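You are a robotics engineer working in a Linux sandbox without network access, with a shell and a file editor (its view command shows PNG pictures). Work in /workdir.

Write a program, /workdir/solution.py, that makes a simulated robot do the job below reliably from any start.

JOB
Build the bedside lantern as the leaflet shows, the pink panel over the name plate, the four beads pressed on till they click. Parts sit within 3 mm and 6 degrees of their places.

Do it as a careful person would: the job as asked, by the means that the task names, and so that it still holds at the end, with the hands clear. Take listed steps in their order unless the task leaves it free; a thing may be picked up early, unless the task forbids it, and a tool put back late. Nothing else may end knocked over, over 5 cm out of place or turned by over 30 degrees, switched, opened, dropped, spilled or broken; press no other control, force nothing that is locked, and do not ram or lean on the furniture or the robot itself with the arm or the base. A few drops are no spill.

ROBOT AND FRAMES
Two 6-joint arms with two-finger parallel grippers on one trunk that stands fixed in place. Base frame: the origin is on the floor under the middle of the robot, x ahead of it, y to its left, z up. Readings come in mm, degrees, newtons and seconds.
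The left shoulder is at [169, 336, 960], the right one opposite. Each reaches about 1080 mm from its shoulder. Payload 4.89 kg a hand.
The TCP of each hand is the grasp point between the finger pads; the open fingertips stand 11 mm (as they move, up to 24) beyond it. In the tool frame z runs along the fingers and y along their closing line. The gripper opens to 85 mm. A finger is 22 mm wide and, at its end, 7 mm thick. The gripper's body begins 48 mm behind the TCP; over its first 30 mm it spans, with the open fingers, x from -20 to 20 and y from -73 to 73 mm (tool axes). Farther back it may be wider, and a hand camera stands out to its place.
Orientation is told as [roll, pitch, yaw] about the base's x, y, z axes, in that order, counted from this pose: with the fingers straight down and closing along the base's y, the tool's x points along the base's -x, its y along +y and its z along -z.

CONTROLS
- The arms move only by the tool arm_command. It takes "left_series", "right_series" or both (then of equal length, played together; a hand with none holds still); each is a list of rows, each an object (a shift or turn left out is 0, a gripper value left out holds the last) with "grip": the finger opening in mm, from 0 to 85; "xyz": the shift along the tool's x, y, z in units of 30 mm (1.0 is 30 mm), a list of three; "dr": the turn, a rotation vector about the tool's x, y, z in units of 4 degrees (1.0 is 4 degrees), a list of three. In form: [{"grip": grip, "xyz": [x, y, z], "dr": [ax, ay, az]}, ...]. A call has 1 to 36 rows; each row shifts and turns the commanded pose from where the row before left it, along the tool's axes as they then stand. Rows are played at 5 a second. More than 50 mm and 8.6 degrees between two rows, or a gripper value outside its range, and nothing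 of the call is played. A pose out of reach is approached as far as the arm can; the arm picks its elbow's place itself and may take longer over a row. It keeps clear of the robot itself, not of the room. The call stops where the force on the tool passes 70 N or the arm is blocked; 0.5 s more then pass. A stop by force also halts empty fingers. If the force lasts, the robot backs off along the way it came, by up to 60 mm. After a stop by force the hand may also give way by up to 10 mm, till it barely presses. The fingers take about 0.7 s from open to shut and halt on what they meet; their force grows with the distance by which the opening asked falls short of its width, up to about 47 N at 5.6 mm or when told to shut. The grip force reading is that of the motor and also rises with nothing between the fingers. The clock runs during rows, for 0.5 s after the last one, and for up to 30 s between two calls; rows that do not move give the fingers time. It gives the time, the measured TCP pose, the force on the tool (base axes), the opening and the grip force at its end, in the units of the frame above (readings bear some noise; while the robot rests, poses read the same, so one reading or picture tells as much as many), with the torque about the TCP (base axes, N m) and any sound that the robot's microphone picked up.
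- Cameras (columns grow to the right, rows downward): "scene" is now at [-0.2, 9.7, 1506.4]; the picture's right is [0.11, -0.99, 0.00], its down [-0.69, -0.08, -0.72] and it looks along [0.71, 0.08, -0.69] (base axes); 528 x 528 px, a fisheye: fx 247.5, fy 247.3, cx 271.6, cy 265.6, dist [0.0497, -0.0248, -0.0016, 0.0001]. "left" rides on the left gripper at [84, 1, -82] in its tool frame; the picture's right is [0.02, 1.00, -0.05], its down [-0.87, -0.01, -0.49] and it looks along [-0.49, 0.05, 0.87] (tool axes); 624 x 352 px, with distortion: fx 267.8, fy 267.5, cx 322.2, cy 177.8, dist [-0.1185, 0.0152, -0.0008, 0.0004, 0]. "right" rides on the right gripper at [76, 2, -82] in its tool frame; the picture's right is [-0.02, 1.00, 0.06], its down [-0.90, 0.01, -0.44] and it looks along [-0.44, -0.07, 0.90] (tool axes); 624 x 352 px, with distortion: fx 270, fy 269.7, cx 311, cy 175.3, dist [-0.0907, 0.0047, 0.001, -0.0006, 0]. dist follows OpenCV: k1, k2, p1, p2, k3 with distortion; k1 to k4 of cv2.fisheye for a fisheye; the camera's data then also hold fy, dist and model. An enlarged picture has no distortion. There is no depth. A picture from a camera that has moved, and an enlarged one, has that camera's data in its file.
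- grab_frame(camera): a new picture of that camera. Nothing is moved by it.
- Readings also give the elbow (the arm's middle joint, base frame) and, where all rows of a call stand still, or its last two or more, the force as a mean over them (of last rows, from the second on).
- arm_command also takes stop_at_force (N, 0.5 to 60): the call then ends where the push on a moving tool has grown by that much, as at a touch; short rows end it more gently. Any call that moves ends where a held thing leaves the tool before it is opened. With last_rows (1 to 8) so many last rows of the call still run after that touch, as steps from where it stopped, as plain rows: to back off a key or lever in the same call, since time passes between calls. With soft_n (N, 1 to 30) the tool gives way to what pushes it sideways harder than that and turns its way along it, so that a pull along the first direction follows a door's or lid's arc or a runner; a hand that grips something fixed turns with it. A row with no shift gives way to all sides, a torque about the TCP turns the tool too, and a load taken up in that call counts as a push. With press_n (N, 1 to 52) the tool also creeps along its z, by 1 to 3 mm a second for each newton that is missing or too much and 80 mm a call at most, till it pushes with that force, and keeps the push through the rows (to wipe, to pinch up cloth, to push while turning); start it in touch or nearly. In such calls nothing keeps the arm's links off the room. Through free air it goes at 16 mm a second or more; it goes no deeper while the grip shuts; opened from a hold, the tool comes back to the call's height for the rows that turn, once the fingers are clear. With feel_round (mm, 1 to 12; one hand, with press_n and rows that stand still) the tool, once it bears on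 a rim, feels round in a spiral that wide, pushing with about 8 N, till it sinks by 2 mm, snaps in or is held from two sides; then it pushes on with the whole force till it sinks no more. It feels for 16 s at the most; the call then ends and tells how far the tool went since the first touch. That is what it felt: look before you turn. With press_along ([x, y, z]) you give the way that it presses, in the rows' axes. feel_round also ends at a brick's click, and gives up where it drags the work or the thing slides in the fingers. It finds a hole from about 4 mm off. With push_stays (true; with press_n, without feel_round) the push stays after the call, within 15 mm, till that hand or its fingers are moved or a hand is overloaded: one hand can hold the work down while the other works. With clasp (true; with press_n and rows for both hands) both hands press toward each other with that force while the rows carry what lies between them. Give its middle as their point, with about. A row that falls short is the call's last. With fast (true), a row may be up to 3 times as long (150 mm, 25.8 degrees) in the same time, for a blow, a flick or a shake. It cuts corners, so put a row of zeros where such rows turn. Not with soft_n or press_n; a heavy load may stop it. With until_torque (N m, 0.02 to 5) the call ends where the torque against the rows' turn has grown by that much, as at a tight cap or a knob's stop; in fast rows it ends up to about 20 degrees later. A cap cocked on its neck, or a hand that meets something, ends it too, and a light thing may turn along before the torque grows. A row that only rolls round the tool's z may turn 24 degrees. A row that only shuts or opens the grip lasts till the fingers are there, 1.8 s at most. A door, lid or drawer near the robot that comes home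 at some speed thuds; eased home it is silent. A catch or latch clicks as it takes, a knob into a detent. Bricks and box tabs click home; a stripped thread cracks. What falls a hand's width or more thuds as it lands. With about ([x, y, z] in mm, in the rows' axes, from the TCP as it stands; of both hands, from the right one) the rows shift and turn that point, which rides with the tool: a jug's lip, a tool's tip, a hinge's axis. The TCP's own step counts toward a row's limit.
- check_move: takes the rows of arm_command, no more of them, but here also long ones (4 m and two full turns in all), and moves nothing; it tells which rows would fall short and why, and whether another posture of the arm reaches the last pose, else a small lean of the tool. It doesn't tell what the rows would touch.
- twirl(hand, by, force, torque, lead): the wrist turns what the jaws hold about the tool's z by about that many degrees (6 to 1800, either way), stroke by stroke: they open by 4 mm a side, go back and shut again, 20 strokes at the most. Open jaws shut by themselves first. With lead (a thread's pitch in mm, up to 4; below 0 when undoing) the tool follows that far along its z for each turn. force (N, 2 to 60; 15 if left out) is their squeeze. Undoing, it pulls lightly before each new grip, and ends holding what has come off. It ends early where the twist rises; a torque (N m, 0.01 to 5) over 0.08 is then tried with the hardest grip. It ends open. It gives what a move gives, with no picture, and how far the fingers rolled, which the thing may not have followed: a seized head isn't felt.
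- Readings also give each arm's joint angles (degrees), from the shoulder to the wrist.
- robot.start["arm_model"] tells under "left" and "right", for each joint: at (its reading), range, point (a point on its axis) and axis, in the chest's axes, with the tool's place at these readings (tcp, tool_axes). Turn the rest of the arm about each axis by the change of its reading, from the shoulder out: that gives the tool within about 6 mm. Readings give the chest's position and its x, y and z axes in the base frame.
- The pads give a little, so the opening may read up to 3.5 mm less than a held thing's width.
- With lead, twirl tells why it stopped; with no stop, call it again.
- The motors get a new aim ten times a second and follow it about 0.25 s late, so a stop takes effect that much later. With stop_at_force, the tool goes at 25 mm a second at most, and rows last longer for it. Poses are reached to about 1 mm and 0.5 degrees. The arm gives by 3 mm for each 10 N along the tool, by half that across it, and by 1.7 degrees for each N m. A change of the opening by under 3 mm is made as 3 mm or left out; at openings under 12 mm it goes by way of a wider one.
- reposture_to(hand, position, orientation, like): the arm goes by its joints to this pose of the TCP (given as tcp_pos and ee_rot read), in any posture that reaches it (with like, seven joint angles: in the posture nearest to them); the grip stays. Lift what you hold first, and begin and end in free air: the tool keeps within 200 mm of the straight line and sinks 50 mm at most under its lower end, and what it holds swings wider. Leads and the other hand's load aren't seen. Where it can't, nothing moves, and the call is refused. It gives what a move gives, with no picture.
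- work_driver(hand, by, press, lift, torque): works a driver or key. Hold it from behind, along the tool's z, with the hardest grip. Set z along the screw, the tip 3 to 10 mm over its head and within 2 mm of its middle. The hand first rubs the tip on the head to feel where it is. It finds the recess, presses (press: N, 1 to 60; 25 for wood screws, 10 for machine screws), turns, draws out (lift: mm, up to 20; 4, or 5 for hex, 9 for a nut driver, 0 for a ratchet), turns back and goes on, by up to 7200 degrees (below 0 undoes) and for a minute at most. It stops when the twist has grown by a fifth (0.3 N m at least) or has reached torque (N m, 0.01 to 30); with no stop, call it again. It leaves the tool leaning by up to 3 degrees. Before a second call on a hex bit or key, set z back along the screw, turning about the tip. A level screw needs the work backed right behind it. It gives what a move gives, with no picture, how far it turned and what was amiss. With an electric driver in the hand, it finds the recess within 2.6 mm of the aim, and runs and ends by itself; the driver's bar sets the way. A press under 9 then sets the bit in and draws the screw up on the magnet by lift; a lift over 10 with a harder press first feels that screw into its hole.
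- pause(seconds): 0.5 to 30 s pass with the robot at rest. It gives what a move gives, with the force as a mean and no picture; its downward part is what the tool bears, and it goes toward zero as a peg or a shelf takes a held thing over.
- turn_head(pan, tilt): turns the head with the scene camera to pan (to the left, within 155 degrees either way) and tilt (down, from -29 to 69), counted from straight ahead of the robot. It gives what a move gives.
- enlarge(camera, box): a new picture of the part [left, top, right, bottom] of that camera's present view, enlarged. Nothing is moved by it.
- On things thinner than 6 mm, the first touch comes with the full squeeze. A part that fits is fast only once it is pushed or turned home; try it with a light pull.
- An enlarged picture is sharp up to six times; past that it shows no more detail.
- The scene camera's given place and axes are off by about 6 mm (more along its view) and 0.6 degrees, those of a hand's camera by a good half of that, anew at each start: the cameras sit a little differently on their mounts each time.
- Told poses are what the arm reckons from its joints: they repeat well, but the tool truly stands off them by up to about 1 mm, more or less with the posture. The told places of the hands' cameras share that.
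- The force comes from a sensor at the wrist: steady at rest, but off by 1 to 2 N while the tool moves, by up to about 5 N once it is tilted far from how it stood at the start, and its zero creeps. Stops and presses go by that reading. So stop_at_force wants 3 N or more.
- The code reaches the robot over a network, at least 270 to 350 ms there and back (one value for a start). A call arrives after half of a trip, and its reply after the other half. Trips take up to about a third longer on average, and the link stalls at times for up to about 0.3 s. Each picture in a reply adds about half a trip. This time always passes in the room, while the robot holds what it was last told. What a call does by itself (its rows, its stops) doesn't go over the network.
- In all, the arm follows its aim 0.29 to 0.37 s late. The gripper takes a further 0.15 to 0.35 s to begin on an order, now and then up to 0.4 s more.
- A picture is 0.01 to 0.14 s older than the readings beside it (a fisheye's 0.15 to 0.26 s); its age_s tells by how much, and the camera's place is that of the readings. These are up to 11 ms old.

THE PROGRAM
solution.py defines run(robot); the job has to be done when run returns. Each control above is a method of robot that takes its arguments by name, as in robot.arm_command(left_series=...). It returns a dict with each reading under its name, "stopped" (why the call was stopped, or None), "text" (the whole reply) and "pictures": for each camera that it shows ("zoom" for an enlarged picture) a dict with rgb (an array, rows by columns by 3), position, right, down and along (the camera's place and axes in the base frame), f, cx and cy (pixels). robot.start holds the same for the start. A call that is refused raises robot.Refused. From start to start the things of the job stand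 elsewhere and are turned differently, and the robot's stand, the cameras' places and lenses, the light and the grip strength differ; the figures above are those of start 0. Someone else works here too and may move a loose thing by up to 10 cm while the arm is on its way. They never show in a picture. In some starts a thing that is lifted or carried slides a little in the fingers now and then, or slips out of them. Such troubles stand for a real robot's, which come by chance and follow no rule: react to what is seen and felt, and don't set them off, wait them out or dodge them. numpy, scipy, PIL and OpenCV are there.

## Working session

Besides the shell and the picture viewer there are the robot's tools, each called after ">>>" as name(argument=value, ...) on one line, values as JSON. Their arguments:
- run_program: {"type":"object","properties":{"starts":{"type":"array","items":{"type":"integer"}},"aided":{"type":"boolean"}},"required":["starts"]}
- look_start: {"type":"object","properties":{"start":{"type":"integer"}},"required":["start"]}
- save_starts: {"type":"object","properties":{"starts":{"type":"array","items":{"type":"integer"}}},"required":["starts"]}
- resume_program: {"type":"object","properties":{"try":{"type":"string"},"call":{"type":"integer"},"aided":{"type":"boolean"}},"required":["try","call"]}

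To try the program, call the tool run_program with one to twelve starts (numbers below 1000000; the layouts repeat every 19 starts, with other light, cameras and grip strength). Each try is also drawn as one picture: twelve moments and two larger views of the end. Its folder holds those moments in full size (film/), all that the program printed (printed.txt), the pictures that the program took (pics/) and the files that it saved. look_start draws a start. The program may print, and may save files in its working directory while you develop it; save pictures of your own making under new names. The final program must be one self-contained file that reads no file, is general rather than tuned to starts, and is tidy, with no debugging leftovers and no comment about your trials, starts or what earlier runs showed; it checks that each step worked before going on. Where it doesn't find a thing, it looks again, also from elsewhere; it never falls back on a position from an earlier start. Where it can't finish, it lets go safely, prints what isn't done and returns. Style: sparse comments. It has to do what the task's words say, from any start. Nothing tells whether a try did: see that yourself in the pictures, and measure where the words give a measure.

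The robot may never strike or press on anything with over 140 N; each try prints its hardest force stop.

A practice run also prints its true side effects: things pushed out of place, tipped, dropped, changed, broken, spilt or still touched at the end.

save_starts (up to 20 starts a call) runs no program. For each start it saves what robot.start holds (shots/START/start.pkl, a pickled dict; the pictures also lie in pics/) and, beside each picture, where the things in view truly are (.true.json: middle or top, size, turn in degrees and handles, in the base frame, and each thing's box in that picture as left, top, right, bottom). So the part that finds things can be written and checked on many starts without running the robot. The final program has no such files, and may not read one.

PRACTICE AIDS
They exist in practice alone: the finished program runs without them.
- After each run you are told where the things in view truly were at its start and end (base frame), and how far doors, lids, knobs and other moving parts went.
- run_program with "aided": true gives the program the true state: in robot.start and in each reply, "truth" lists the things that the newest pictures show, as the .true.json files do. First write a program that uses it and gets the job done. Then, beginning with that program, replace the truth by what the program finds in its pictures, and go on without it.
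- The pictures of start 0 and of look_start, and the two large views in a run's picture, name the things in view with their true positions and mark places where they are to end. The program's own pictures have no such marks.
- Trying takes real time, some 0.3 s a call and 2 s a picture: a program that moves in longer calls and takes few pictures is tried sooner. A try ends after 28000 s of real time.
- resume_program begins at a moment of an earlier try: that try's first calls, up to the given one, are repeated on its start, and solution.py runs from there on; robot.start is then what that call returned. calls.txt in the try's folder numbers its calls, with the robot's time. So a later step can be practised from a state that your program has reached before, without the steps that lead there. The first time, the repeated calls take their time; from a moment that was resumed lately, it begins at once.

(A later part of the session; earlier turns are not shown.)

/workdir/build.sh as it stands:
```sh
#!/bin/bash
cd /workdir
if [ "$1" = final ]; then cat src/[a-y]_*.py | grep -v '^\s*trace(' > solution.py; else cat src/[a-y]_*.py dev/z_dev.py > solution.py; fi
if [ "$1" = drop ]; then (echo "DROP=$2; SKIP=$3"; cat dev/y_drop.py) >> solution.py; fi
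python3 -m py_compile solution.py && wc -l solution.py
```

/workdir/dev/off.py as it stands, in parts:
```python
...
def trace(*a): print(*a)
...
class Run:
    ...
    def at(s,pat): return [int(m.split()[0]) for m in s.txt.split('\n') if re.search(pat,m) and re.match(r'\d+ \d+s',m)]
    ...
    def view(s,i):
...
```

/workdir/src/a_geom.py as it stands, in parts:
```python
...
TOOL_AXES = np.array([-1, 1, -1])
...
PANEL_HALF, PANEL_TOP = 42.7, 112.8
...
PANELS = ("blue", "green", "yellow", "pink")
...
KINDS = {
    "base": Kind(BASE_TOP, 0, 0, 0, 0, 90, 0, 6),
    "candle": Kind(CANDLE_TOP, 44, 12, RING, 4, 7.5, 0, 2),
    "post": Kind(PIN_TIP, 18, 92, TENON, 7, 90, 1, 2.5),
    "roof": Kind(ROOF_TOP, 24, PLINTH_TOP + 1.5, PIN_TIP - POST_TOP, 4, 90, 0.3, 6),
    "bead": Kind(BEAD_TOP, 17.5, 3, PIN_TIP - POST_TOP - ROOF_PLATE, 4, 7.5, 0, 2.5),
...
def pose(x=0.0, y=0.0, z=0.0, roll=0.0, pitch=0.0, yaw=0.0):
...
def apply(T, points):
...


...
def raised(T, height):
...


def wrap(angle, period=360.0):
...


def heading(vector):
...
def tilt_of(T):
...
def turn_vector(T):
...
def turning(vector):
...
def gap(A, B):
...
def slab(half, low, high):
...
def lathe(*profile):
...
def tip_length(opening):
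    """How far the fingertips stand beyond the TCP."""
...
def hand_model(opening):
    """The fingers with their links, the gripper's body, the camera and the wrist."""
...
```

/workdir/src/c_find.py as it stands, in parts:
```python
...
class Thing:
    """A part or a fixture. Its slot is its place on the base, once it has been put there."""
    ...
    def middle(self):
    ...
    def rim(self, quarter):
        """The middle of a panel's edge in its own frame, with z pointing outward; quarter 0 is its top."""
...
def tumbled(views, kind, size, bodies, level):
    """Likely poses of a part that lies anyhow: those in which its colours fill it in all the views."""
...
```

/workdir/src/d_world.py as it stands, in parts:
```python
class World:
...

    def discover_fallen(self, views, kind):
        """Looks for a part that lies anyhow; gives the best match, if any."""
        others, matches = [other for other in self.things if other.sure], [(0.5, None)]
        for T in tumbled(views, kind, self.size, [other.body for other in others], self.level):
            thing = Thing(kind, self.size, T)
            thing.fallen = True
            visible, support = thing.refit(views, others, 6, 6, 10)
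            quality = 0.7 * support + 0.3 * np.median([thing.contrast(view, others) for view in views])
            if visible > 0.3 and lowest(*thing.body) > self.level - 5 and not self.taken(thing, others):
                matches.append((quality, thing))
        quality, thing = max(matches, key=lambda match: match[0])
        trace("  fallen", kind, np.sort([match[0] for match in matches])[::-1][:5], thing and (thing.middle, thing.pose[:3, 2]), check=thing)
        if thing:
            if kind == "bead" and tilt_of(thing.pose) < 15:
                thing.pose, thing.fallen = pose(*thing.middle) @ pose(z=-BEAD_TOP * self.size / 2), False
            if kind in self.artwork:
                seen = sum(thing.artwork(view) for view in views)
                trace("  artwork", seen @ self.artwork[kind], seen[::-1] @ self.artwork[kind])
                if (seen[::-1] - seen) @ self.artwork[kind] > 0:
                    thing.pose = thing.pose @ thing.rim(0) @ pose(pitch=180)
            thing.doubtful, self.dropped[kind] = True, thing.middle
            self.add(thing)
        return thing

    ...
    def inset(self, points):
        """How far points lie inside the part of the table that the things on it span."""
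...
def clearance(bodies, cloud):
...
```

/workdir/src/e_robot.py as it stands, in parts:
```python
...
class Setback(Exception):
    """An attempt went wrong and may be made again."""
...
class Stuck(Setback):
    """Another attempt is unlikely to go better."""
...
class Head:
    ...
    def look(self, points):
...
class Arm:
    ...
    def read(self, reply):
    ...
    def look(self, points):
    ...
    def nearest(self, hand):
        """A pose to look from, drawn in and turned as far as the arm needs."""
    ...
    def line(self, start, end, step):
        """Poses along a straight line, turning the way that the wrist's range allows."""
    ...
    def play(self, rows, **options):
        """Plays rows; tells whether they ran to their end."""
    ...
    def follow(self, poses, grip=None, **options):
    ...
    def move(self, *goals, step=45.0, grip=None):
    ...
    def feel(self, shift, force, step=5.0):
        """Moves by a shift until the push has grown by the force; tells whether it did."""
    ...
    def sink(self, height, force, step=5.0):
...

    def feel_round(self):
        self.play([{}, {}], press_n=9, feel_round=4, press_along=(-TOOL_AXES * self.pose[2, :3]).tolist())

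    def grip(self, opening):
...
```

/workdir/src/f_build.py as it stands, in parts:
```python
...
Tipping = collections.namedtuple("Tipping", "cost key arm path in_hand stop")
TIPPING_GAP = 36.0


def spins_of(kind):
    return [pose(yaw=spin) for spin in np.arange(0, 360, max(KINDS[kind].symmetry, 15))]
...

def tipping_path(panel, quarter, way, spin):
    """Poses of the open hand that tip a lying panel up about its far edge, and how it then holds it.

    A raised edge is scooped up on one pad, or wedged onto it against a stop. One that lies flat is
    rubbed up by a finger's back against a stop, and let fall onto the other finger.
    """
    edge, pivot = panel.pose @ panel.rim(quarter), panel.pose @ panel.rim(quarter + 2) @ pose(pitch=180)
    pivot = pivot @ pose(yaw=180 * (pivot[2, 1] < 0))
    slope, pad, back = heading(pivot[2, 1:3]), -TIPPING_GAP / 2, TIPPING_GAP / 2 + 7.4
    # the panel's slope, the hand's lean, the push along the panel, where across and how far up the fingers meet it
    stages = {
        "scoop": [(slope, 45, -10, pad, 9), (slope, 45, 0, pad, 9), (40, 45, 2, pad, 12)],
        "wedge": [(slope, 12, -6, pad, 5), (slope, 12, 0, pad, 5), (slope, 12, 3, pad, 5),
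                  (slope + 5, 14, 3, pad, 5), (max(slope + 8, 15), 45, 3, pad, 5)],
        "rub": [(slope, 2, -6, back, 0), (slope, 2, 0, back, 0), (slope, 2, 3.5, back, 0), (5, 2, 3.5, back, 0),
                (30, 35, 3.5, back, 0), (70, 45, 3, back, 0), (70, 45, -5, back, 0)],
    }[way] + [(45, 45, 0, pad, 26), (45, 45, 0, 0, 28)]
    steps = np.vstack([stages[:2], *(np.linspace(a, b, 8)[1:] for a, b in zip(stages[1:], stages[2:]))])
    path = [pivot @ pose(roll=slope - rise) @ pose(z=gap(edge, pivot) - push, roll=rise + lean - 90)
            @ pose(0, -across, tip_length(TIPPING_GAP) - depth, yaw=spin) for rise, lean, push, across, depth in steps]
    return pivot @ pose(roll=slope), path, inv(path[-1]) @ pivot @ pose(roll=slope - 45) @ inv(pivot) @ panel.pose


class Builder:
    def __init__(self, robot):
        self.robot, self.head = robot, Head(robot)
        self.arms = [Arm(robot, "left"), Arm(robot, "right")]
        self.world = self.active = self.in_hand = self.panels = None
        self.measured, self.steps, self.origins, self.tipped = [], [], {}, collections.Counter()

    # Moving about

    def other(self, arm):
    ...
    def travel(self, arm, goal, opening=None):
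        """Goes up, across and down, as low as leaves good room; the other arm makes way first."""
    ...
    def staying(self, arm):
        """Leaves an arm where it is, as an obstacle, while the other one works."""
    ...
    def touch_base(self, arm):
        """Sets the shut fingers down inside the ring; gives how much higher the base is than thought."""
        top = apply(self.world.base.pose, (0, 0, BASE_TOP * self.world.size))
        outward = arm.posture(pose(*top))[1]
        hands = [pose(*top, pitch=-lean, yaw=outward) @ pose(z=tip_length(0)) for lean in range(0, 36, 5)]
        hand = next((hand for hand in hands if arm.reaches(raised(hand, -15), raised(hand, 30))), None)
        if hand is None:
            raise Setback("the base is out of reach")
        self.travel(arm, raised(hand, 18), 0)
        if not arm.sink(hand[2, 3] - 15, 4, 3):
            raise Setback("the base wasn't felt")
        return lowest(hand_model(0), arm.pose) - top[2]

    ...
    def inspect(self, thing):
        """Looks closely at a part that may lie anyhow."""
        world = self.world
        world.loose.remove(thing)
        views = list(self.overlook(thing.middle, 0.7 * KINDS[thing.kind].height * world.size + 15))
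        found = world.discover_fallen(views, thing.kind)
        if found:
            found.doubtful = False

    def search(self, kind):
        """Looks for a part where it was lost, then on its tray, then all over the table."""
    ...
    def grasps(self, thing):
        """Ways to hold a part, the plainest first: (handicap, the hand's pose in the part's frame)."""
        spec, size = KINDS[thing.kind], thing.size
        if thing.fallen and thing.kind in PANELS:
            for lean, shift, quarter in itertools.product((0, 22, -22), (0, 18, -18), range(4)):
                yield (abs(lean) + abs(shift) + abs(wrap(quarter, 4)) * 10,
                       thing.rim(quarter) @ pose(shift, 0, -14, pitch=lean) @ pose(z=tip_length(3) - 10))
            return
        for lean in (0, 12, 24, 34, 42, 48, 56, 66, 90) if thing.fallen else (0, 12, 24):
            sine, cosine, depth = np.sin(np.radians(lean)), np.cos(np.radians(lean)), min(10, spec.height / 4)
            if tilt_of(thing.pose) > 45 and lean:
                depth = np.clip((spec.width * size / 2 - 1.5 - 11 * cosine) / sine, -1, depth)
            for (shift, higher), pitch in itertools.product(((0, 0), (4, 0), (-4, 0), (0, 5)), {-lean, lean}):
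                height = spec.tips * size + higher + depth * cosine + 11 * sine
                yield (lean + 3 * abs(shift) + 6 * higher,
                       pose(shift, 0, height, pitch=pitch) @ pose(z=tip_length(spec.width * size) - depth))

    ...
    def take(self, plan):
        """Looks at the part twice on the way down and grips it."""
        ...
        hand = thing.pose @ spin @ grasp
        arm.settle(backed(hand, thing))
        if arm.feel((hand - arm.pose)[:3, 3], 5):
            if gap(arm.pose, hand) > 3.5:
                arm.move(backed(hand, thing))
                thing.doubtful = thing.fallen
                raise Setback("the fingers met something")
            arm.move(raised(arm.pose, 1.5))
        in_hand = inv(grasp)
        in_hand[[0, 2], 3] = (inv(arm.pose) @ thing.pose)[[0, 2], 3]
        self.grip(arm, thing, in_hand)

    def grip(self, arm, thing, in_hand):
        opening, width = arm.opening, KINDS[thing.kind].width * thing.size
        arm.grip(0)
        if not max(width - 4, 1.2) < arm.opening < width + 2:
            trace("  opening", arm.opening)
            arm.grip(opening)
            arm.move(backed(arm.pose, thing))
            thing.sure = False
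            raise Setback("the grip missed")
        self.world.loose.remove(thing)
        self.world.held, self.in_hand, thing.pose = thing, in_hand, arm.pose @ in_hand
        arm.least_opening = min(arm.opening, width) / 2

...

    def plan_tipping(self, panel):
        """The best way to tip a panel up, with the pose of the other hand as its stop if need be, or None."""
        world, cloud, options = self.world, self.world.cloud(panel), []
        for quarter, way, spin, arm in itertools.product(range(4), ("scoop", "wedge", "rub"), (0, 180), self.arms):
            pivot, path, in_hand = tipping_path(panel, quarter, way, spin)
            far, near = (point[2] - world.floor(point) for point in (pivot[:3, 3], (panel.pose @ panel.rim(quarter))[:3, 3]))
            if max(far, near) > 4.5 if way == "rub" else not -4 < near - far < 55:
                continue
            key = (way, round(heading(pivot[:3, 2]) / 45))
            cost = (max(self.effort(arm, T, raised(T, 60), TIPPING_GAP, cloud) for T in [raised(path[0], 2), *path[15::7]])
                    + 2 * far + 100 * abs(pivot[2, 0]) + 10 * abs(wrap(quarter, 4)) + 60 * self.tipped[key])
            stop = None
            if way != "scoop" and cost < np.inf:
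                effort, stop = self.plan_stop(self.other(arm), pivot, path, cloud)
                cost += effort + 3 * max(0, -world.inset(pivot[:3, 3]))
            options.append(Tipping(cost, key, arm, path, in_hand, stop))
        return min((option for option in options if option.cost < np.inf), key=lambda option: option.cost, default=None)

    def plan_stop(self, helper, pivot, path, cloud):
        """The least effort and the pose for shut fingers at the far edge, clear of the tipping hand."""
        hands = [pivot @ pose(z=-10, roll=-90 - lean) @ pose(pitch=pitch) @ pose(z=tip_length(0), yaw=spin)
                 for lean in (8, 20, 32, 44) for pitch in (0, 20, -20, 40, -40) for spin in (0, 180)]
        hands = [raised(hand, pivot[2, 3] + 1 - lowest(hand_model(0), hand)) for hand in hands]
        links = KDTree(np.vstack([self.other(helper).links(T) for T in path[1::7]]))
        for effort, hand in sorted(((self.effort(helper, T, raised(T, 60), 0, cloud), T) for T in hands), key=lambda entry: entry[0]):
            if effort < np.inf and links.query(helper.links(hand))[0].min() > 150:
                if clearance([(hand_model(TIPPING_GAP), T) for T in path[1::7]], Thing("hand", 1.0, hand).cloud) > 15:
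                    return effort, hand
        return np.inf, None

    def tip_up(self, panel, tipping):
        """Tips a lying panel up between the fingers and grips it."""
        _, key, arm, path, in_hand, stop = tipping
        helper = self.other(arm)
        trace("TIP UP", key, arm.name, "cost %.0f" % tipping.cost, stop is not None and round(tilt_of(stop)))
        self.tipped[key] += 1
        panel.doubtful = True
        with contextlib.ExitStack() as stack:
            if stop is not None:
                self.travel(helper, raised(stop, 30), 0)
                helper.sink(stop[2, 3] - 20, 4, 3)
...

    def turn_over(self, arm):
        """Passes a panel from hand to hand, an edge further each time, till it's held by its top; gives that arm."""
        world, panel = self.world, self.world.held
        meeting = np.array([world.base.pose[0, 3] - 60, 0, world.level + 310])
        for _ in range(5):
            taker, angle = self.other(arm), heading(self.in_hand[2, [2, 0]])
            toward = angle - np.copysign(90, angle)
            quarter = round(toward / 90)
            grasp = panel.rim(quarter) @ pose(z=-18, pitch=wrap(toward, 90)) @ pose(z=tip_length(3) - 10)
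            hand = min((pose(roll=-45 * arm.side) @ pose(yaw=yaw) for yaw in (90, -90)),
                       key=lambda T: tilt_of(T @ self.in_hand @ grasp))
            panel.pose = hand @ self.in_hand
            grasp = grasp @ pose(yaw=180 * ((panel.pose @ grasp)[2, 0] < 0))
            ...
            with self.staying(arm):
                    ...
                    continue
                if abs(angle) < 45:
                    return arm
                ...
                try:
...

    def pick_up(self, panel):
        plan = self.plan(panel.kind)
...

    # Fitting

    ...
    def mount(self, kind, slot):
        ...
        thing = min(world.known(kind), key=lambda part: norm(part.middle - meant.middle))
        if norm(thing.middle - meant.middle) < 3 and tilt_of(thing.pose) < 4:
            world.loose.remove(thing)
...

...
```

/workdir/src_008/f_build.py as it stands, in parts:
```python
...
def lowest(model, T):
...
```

View /workdir/m.jpg

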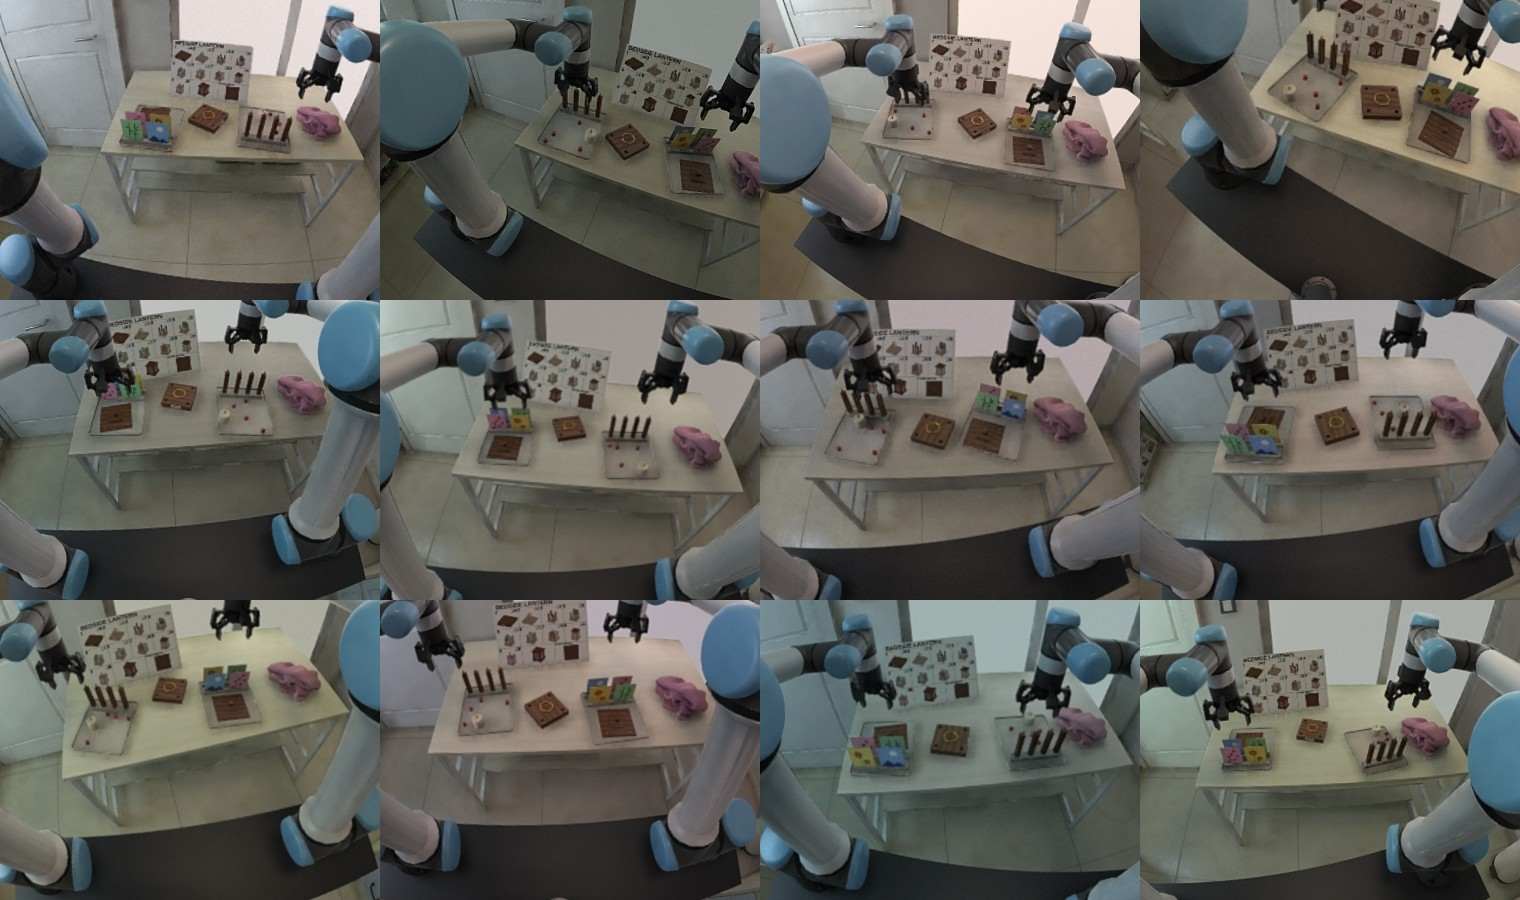

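```bash
cd /workdir && cp -r src src_012 && python3 - <<'E'
import re
p='src/f_build.py'; s=open(p).read()
def between(a,b,new):
    global s
    i=s.index(a); j=s.index(b,i); s=s[:i]+new+s[j:]
def rep(a,b):
    global s
    assert s.count(a)==1,(a,s.count(a)); s=s.replace(a,b)

between('def tipping_path(','class Builder:','''def flush(in_hand):
    """How a panel that is gripped askew comes to lie between the pads."""
    axis = np.cross(in_hand[:3, 1] * np.sign(in_hand[1, 1]), (0, 1, 0))
    T = pose(z=-15) @ turning(np.degrees(axis) / np.sinc(np.arcsin(norm(axis)) / np.pi)) @ pose(z=15) @ in_hand
    return pose(y=-T[1, 3]) @ T


def tipping_path(panel, quarter, corner, spin):
    """The far edge of a lying panel, the open hand's poses that tip it up about it, and how it's then held.

    A corner of one pad presses the panel against a stop and lifts its near edge. The hand then turns
    about that corner till the rest of the pad is under the panel.
    """
    edge, pivot = panel.pose @ panel.rim(quarter), panel.pose @ panel.rim(quarter + 2) @ pose(pitch=180)
    pivot = pivot @ pose(yaw=180 * (pivot[2, 1] < 0))
    slope = heading(pivot[2, 1:3])
    # the panel's slope, the push along it, the hand's lean, twist and swivel, and the depth on the pad
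    stages = [(slope, -6, 7, 0, 12, 0), (slope, 0, 7, 0, 12, 0), (slope, 4, 7, 0, 12, 0), (slope + 7, 4, 7, 0, 12, 0),
              (slope + 13, 4, 7, 22, 12, 0), (38, 4, 28, 22, 0, 0), (38, 0, 28, 22, 0, 12)]
    steps = np.vstack([stages[:2], *(np.linspace(a, b, 6)[1:] for a, b in zip(stages[1:], stages[2:]))])
    path = [pivot @ pose(roll=slope - rise) @ pose(z=gap(edge, pivot) - push, roll=rise + lean - 90)
            @ pose(z=-depth, pitch=corner * twist) @ pose(yaw=-corner * swivel)
            @ pose(11 * corner, TIPPING_GAP / 2, tip_length(TIPPING_GAP), yaw=spin)
            for rise, push, lean, twist, swivel, depth in steps]
    tipped = pivot @ pose(roll=slope - 46) @ inv(pivot) @ panel.pose
    return pivot @ pose(roll=slope), path, flush(inv(path[-1]) @ tipped)


''')

between('''            for lean, shift, quarter in itertools.product((0, 22, -22), (0, 18, -18)''','''            return
        for lean in''','''            for (skew, depth), lean, share, quarter in itertools.product(
                    PINCHES, (0, 22, -22), (0, 0.4, -0.4, 0.8, -0.8), range(4)):
                shift = share * (PANEL_HALF, PANEL_TOP / 2)[quarter % 2] * size
                for roll in {skew, -skew}:
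                    yield (4 * (22 - depth) + abs(lean) + abs(shift) / 2 + abs(wrap(quarter, 4)) * 10,
                           thing.rim(quarter) @ pose(shift, roll=roll)
                           @ pose(0, -6 * np.sign(roll), -depth, pitch=lean) @ pose(z=tip_length(3)))
''')
rep('TIPPING_GAP = 36.0\n','''TIPPING_GAP = 36.0
# How far the fingers may point out of a fallen panel's plane, and how deep they then reach past its edge.
PINCHES = ((0, 22), (22, 15), (38, 10), (48, 8), (48, 6))
''')
rep('''        in_hand = inv(grasp)
        in_hand[[0, 2], 3] = (inv(arm.pose) @ thing.pose)[[0, 2], 3]
        self.grip(arm, thing, in_hand)
''','''        in_hand = inv(grasp)
        in_hand[[0, 2], 3] = (inv(arm.pose) @ thing.pose)[[0, 2], 3]
        self.grip(arm, thing, flush(inv(arm.pose) @ thing.pose @ spin) if flat and thing.fallen else in_hand)
''')
rep('''        if not max(width - 4, 1.2) < arm.opening < width + 2:''','''        if not max(width - 4, 1.2) < arm.opening < width + (14 if thing.fallen and thing.kind in PANELS else 2):''')

between('    def plan_tipping(self','    def turn_over(','''    def plan_tipping(self, panel):
        """The best way to tip a panel up, with the other hand as its stop, or None."""
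        cloud, options = self.world.cloud(panel), []
        for quarter, corner, spin, arm in itertools.product(range(4), (1, -1), (0, 180), self.arms):
            pivot, path, in_hand = tipping_path(panel, quarter, corner, spin)
            if -5 < (panel.middle - pivot[:3, 3])[2] < 20:
                key = round(heading(pivot[:3, 2]) / 45)
                cost = max(self.effort(arm, raised(T, 2), raised(T, 60), TIPPING_GAP, cloud) for T in path[::8])
                cost += 100 * abs(pivot[2, 0]) + 10 * abs(wrap(quarter, 4)) + 60 * self.tipped[key] + 40
                options.append((cost, key, arm, path, in_hand, pivot))
        best = None
        for cost, key, arm, path, in_hand, pivot in sorted(options, key=lambda option: option[0]):
            if cost < (best.cost if best else np.inf):
                effort, stop = self.plan_stop(self.other(arm), pivot, path, cloud)
                cost += effort + 3 * max(0, -self.world.inset(pivot[:3, 3]))
                if cost < (best.cost if best else np.inf):
                    best = Tipping(cost, key, arm, path, in_hand, stop)
        return best

    def plan_stop(self, helper, pivot, path, cloud):
        """The least effort and the pose for shut fingers at the far edge, clear of the tipping hand."""
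        hands = [pivot @ pose(z=-10, roll=-90 - lean) @ pose(pitch=pitch) @ pose(z=tip_length(0), yaw=spin)
                 for lean in (3, 24, 34, 44) for pitch in (0, 20, -20, 40, -40) for spin in (0, 180)]
        hands = [raised(hand, pivot[2, 3] + 1 - lowest(hand_model(0), hand)) for hand in hands]
        efforts = [self.effort(helper, hand, raised(hand, 60), 0, cloud) for hand in hands]
        links = KDTree(np.vstack([self.other(helper).links(T) for T in path[1::5]]))
        for effort, hand in sorted(zip(efforts, hands), key=lambda entry: entry[0]):
            if effort < np.inf and links.query(helper.links(hand))[0].min() > 150:
                if clearance([(hand_model(TIPPING_GAP), T) for T in path[1::5]], Thing("hand", 1.0, hand).cloud) > 15:
                    return effort, hand
        return np.inf, None

    def tip_up(self, panel, tipping):
        """Tips a lying panel up between the fingers and grips it."""
        _, key, arm, path, in_hand, stop = tipping
        helper, inward = self.other(arm), (path[1] - path[0])[:3, 3]
        trace("TIP UP", key, arm.name, "cost %.0f" % tipping.cost, round(tilt_of(stop)))
        self.tipped[key] += 1
        panel.doubtful = True
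        self.travel(helper, raised(stop, 30), 0)
        helper.sink(stop[2, 3] - 15, 4, 3)
        try:
            with self.staying(helper):
                self.travel(arm, raised(path[0], 30), TIPPING_GAP)
                arm.sink(path[0][2, 3] - 5, 4, 2)
                met = arm.feel(4 * inward, 6, 2)
                shift = pose(*(arm.pose - path[1])[:3, 3])
                trace("  met", met, shift[:3, 3], arm.force)
                if not met or not arm.follow([shift @ T for T in path[2:]], stop_at_force=25):
                    arm.move(pose(*-inward) @ arm.pose, pose(*-inward) @ arm.pose @ pose(z=40), step=15)
                    raise Setback("it can't be tipped up")
                self.grip(arm, panel, in_hand)
        finally:
            helper.move(raised(pose(*inward) @ helper.pose, 5), pose(*inward) @ helper.pose @ pose(z=50))

    def drag(self, panel, shift):
        """Slides a lying panel along by pressing on its face."""
        cloud, options = self.world.cloud(panel), []
        for arm, lean, toward, yaw, share in itertools.product(
                self.measured, (0, 15, 30), range(0, 360, 90), range(0, 360, 30), (0, 25)):
            spot = panel.middle + share * shift / norm(shift)
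            hand = pose(*spot, pitch=lean, yaw=toward) @ pose(z=tip_length(0) + 10, yaw=yaw)
            ends = (hand, pose(*shift) @ hand)
            options.append((max(self.effort(arm, T, raised(T, 60), 0, cloud) for T in ends) + share, arm, hand))
        cost, arm, hand = min(options, key=lambda option: option[0])
        trace("DRAG", shift, arm.name, "cost %.0f" % cost, round(tilt_of(hand)))
        if cost == np.inf:
            raise Stuck("it can't be reached")
        panel.doubtful = True
        self.travel(arm, raised(hand, 20), 0)
        arm.sink(hand[2, 3] - 30, 4, 2)
        arm.follow(arm.line(arm.pose, pose(*shift) @ arm.pose, 5), press_n=4, press_along=arm.downward())
        arm.move(raised(arm.pose, 40))
        panel.pose = pose(*shift) @ panel.pose

''')
rep('''            quarter = round(toward / 90)
            grasp = panel.rim(quarter) @ pose(z=-18, pitch=wrap(toward, 90)) @ pose(z=tip_length(3) - 10)
''','''            lean = wrap(toward, 90) - np.clip(wrap(toward, 90), -12, 12)
            grasp = panel.rim(round(toward / 90)) @ pose(z=-18, pitch=lean) @ pose(z=tip_length(3) - 10)
''')
rep('if abs(angle) < 45:','if abs(angle) < 26:')
between('    def pick_up(self','    # Fitting','''    def plan_pick_up(self, panel, shift=(0, 0, 0)):
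        """The best pinch or tipping for a fallen panel if it lay shifted so, or None."""
        start = panel.pose
        panel.pose = pose(*shift) @ start
        plans = [self.plan(panel.kind)]
        if not plans[0] or plans[0].cost > 150:
            plans.append(self.plan_tipping(panel))
        panel.pose = start
        return min(filter(None, plans), key=lambda plan: plan.cost, default=None)

    def free_shifts(self, panel):
        """How far a lying panel can slide in several directions without pushing anything."""
        world = self.world
        cloud = world.cloud(panel)
        least = min(clearance([panel.body], cloud), 0) - 0.7
        farthest = 130 if panel.middle[2] < world.level + 5 else 45
        for way in lathe((1, 0))[::2]:
            shifts = list(itertools.takewhile(
                lambda shift: clearance([(panel.model, pose(*shift) @ panel.pose)], cloud) > max(least, -1.2)
                and world.inset(panel.middle + shift) > min(world.inset(panel.middle), 0) - 20,
                np.outer(np.arange(5, farthest + 1, 5), way)))
            if len(shifts) > 4:
                yield shifts[-2]

    def pick_up(self, panel):
        """Gives the arm that holds a fallen panel by its top, or None if it had to be slid into the open first."""
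        plan = self.plan_pick_up(panel)
        if not plan or plan.cost > 200:
            options = [(self.plan_pick_up(panel, shift), shift) for shift in self.free_shifts(panel)]
            options = [(other.cost + norm(shift) / 4, shift) for other, shift in options if other]
            cost, shift = min(options, key=lambda option: option[0], default=(np.inf, None))
            if cost + 40 < (plan.cost if plan else np.inf):
                return self.drag(panel, shift)
        if not plan:
            raise Stuck("it can't be taken as it lies")
        if isinstance(plan, Tipping):
            self.tip_up(panel, plan)
        else:
            self.take(plan)
        arm = plan.arm
        forward = arm.pose[:3, 1] * arm.pose[2, 1] * (1, 1, 0)
        arm.move(arm.nearest(raised(pose(*(50 * forward)) @ arm.pose, 90)), step=10)
        return self.turn_over(arm)

''')
open(p,'w').write(s)
p='src/e_robot.py'; s=open(p).read()
rep('''    def feel_round(self):
        self.play([{}, {}], press_n=9, feel_round=4, press_along=(-TOOL_AXES * self.pose[2, :3]).tolist())
''','''    def downward(self):
        return (-TOOL_AXES * self.pose[2, :3]).tolist()

    def feel_round(self):
        self.play([{}, {}], press_n=9, feel_round=4, press_along=self.downward())
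''')
open(p,'w').write(s)
E
cat > dev/t21.py <<'E'
exec(open('/workdir/dev/off.py').read())
t=Thing('pink',1.0,pose(0,0,1.5)@pose(roll=90)@pose(z=-56.4))
for c in (1,-1):
    pivot,path,ih=tipping_path(t,0,c,0)
    print('pivot',pivot[:3,3],'in hand',ih[:3,3],turn_vector(ih),'edge in hand',(ih@t.rim(0))[:3,3],len(path))
    for T in path[1::5]:
        z=-tip_length(36); print(apply(T,[(-11*c,-18,z),(11*c,-18,z),(0,18,z)]).round(1).tolist(),'low %.1f tilt %.0f'%(lowest(hand_model(36),T),tilt_of(T)))
E
python3 dev/t21.py
```

```text
pivot [ 0.  56.4  1.5] in hand [  24.63    0.   -110.25] [ -0. -22.   0.] edge in hand [-17.63   0.    -5.67] 27
[[-0.0, -56.4, 1.5], [21.5, -60.9, 0.9], [18.2, -23.7, 5.5]] low 0.1 tilt 7
[[-0.0, -52.4, 1.5], [21.5, -56.9, 0.9], [18.2, -19.7, 5.5]] low 0.1 tilt 7
[[-0.0, -51.6, 14.8], [21.5, -56.1, 14.2], [18.2, -18.9, 18.8]] low 13.3 tilt 7
[[-0.0, -49.6, 26.0], [20.0, -53.2, 17.4], [16.9, -16.1, 23.2]] low 17.1 tilt 23
[[-0.0, -29.3, 68.5], [20.4, -25.5, 61.2], [10.2, 4.4, 81.7]] low 57.7 tilt 35
[[-0.0, -26.9, 60.4], [20.4, -23.0, 53.1], [10.2, 6.9, 73.6]] low 49.6 tilt 35
pivot [ 0.  56.4  1.5] in hand [ -24.63    0.   -110.25] [ 0. 22. -0.] edge in hand [17.63  0.   -5.67] 27
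[[-0.0, -56.4, 1.5], [-21.5, -60.9, 0.9], [-18.2, -23.7, 5.5]] low 0.1 tilt 7
[[-0.0, -52.4, 1.5], [-21.5, -56.9, 0.9], [-18.2, -19.7, 5.5]] low 0.1 tilt 7
[[-0.0, -51.6, 14.8], [-21.5, -56.1, 14.2], [-18.2, -18.9, 18.8]] low 13.3 tilt 7
[[-0.0, -49.6, 26.0], [-20.0, -53.2, 17.4], [-16.9, -16.1, 23.2]] low 17.1 tilt 23
[[-0.0, -29.3, 68.5], [-20.4, -25.5, 61.2], [-10.2, 4.4, 81.7]] low 57.7 tilt 35
[[-0.0, -26.9, 60.4], [-20.4, -23.0, 53.1], [-10.2, 6.9, 73.6]] low 49.6 tilt 35
```

```bash
cd /workdir && cat > dev/t20.py <<'E'
exec(open('/workdir/dev/off.py').read())
def trace(*a,**k): pass
class FR:
    def __init__(s,R): 
        s.start=dict(R.L[0]['out']); s.start['pictures']={c:dict(p,rgb=np.zeros((352,624,3))) for c,p in s.start['pictures'].items()}
def say(p):
    if p is None: return None
    if isinstance(p,Tipping): return 'tip %.0f %s k%d stop %.0f'%(p.cost,p.arm.name[0],p.key,tilt_of(p.stop))
    h=p.thing.pose@p.spin@p.grasp
    return 'pinch %.0f %s skew %.0f tilt %.0f'%(p.cost,p.arm.name[0],np.degrees(np.arccos(abs(p.grasp[1,1]))),tilt_of(h))
for d in sorted(sum((glob.glob('runs/'+a+'*') for a in sys.argv[1:]),[])):
    R=Run(d[5:]); F=R.at('s +fallen ')
    for i in R.at('s SLIPPED'):
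        f=[j for j in F if j>i][:2]
        if not f: continue
        later=[k for k in R.files if k>f[-1]]
        m=re.search(r'\n%d \d+s +fallen (\w+) .*?array\(\[(.*?)\]\), array\(\[(.*?)\]\)'%f[-1],R.txt)
        if not m or m[1] not in PANELS: continue
        js=[k for k in R.files if k<=f[-1]][-3:]
        b=Builder(FR(R)); b.world=W=R.world(js[-1]); W.held=None; b.measured=b.arms
        W.loose=[t for t in W.loose if t.kind!=m[1] and not t.fallen]
        t=W.discover_fallen([R.view(j) for j in js],m[1])
        if not t: print(d,i,'none'); continue
        t0=time.process_time(); p=b.plan_pick_up(t); t1=time.process_time()
        print(d[5:],i,m[1],(t.middle-W.base.pose[:3,3]).round(),'slope %.0f'%np.degrees(np.arccos(abs(t.pose[2,1]))),say(p),'%.1fs'%(t1-t0),end=' ')
        if not p or p.cost>200:
            o=[(b.plan_pick_up(t,s),s) for s in b.free_shifts(t)]; n=len(o); o=[x for x in o if x[0]]
            q=min(o,key=lambda x:x[0].cost+norm(x[1])/4,default=None)
            print('| %d shifts'%n,q and (q[1][:2].round(),say(q[0])),'clear %.1f'%clearance([t.body],W.cloud(t)),'%.0fs'%(time.process_time()-t1),end='')
        print(flush=True)
E
(timeout 550 python3 dev/t20.py 011_start6 012_start77 012_start82 > /tmp/a.txt 2>&1 &) ; timeout 550 python3 dev/t20.py 012_start80 012_start88; sleep 5; cat /tmp/a.txt
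```

```text
012_start80 178 green [ 35. 203.  12.] slope 8 tip 344 l k2 stop 33 4.0s | 0 shifts None clear -1.3 0s
012_start80 283 blue [ 61. 108.  21.] slope 9 pinch 126 r skew 22 tilt 61 0.3s 
012_start80 305 pink [ 72. 200.  17.] slope 1 pinch 90 l skew 48 tilt 41 0.2s 
012_start88 162 blue [ 26. 307.  22.] slope 5 pinch 141 l skew 38 tilt 57 0.4s 
012_start88 184 green [149.  46.   1.] slope 1 tip 73 l k3 stop 39 1.3s 
012_start88 314 yellow [150.  93.   4.] slope 3 None 0.9s | 13 shifts (array([  28., -122.]), 'tip 73 r k-2 stop 31') clear 2.7 16s
012_start88 336 pink [-12. -44.  84.] slope 87 pinch 15 r skew 0 tilt 3 0.0s 
011_start67 215 yellow [ -4. 111.  24.] slope 11 pinch 129 l skew 38 tilt 54 1.6s 
011_start68 217 yellow [-136.  191.    1.] slope 1 tip 76 l k2 stop 34 3.8s 
012_start77 159 green [ -58. -119.    2.] slope 1 tip 85 r k-1 stop 24 5.0s 
012_start77 287 blue [113. -76.   1.] slope 0 tip 75 r k-3 stop 24 1.4s 
012_start77 324 pink [ -3. 166.  18.] slope 11 tip 120 l k1 stop 25 2.7s 
012_start82 158 green [159. 169.  10.] slope 12 pinch 136 l skew 38 tilt 40 0.3s 
012_start82 176 green [158. 169.  11.] slope 12 pinch 141 l skew 38 tilt 40 0.3s 
012_start82 224 yellow [-129. -110.   10.] slope 7 tip 68 r k0 stop 24 2.4s 
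012_start82 309 pink [26. 55. 84.] slope 89 pinch 32 l skew 0 tilt 1 0.0s 
```

```bash
cd /workdir && cat > dev/ed.py <<'E'
class F:
    def __init__(s,p): s.p='/workdir/'+p; s.s=open(s.p).read()
    def rep(s,a,b):
        assert s.s.count(a)==1,(a,s.s.count(a)); s.s=s.s.replace(a,b); s.save()
    def between(s,a,b,new):
        i=s.s.index(a); j=s.s.index(b,i); s.s=s.s[:i]+new+s.s[j:]; s.save()
    def save(s): open(s.p,'w').write(s.s)
A,B,C,D,E,G=(F('src/'+n+'.py') for n in('a_geom','b_vision','c_find','d_world','e_robot','f_build'))
E
python3 - <<'X'
exec(open('/workdir/dev/ed.py').read())
D.rep('def discover_fallen(self, views, kind):','def discover_fallen(self, views, kind, likely=()):')
D.rep('for T in tumbled(views, kind, self.size, [other.body for other in others], self.level):','for T in [*likely, *tumbled(views, kind, self.size, [other.body for other in others], self.level)]:')
G.rep('found = world.discover_fallen(views, thing.kind)','found = world.discover_fallen(views, thing.kind, [thing.pose])')
G.rep('if norm(thing.middle - meant.middle) < 3 and','if norm(thing.middle - meant.middle) < KINDS[kind].leeway / 2 + 1 and')
X
cat >> dev/y_drop.py <<'E'
_follow = Arm.follow
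def follow(self, poses, grip=None, **o):
    if o.get('stop_at_force') != 25 or len(poses) != 25 or self.opening < 20: return _follow(self, poses, grip, **o)
    for k in range(0, 25, 5):
        ok = _follow(self, poses[k:k + 5], **o); self.look(apply(self.pose, slab(45, -40, -10))); trace('  stage', k // 5, self.force, self.opening)
        if not ok: return False
    return True
Arm.follow = follow
E
./build.sh drop PANELS "('roof','bead')"
```

```text
2049 solution.py
```

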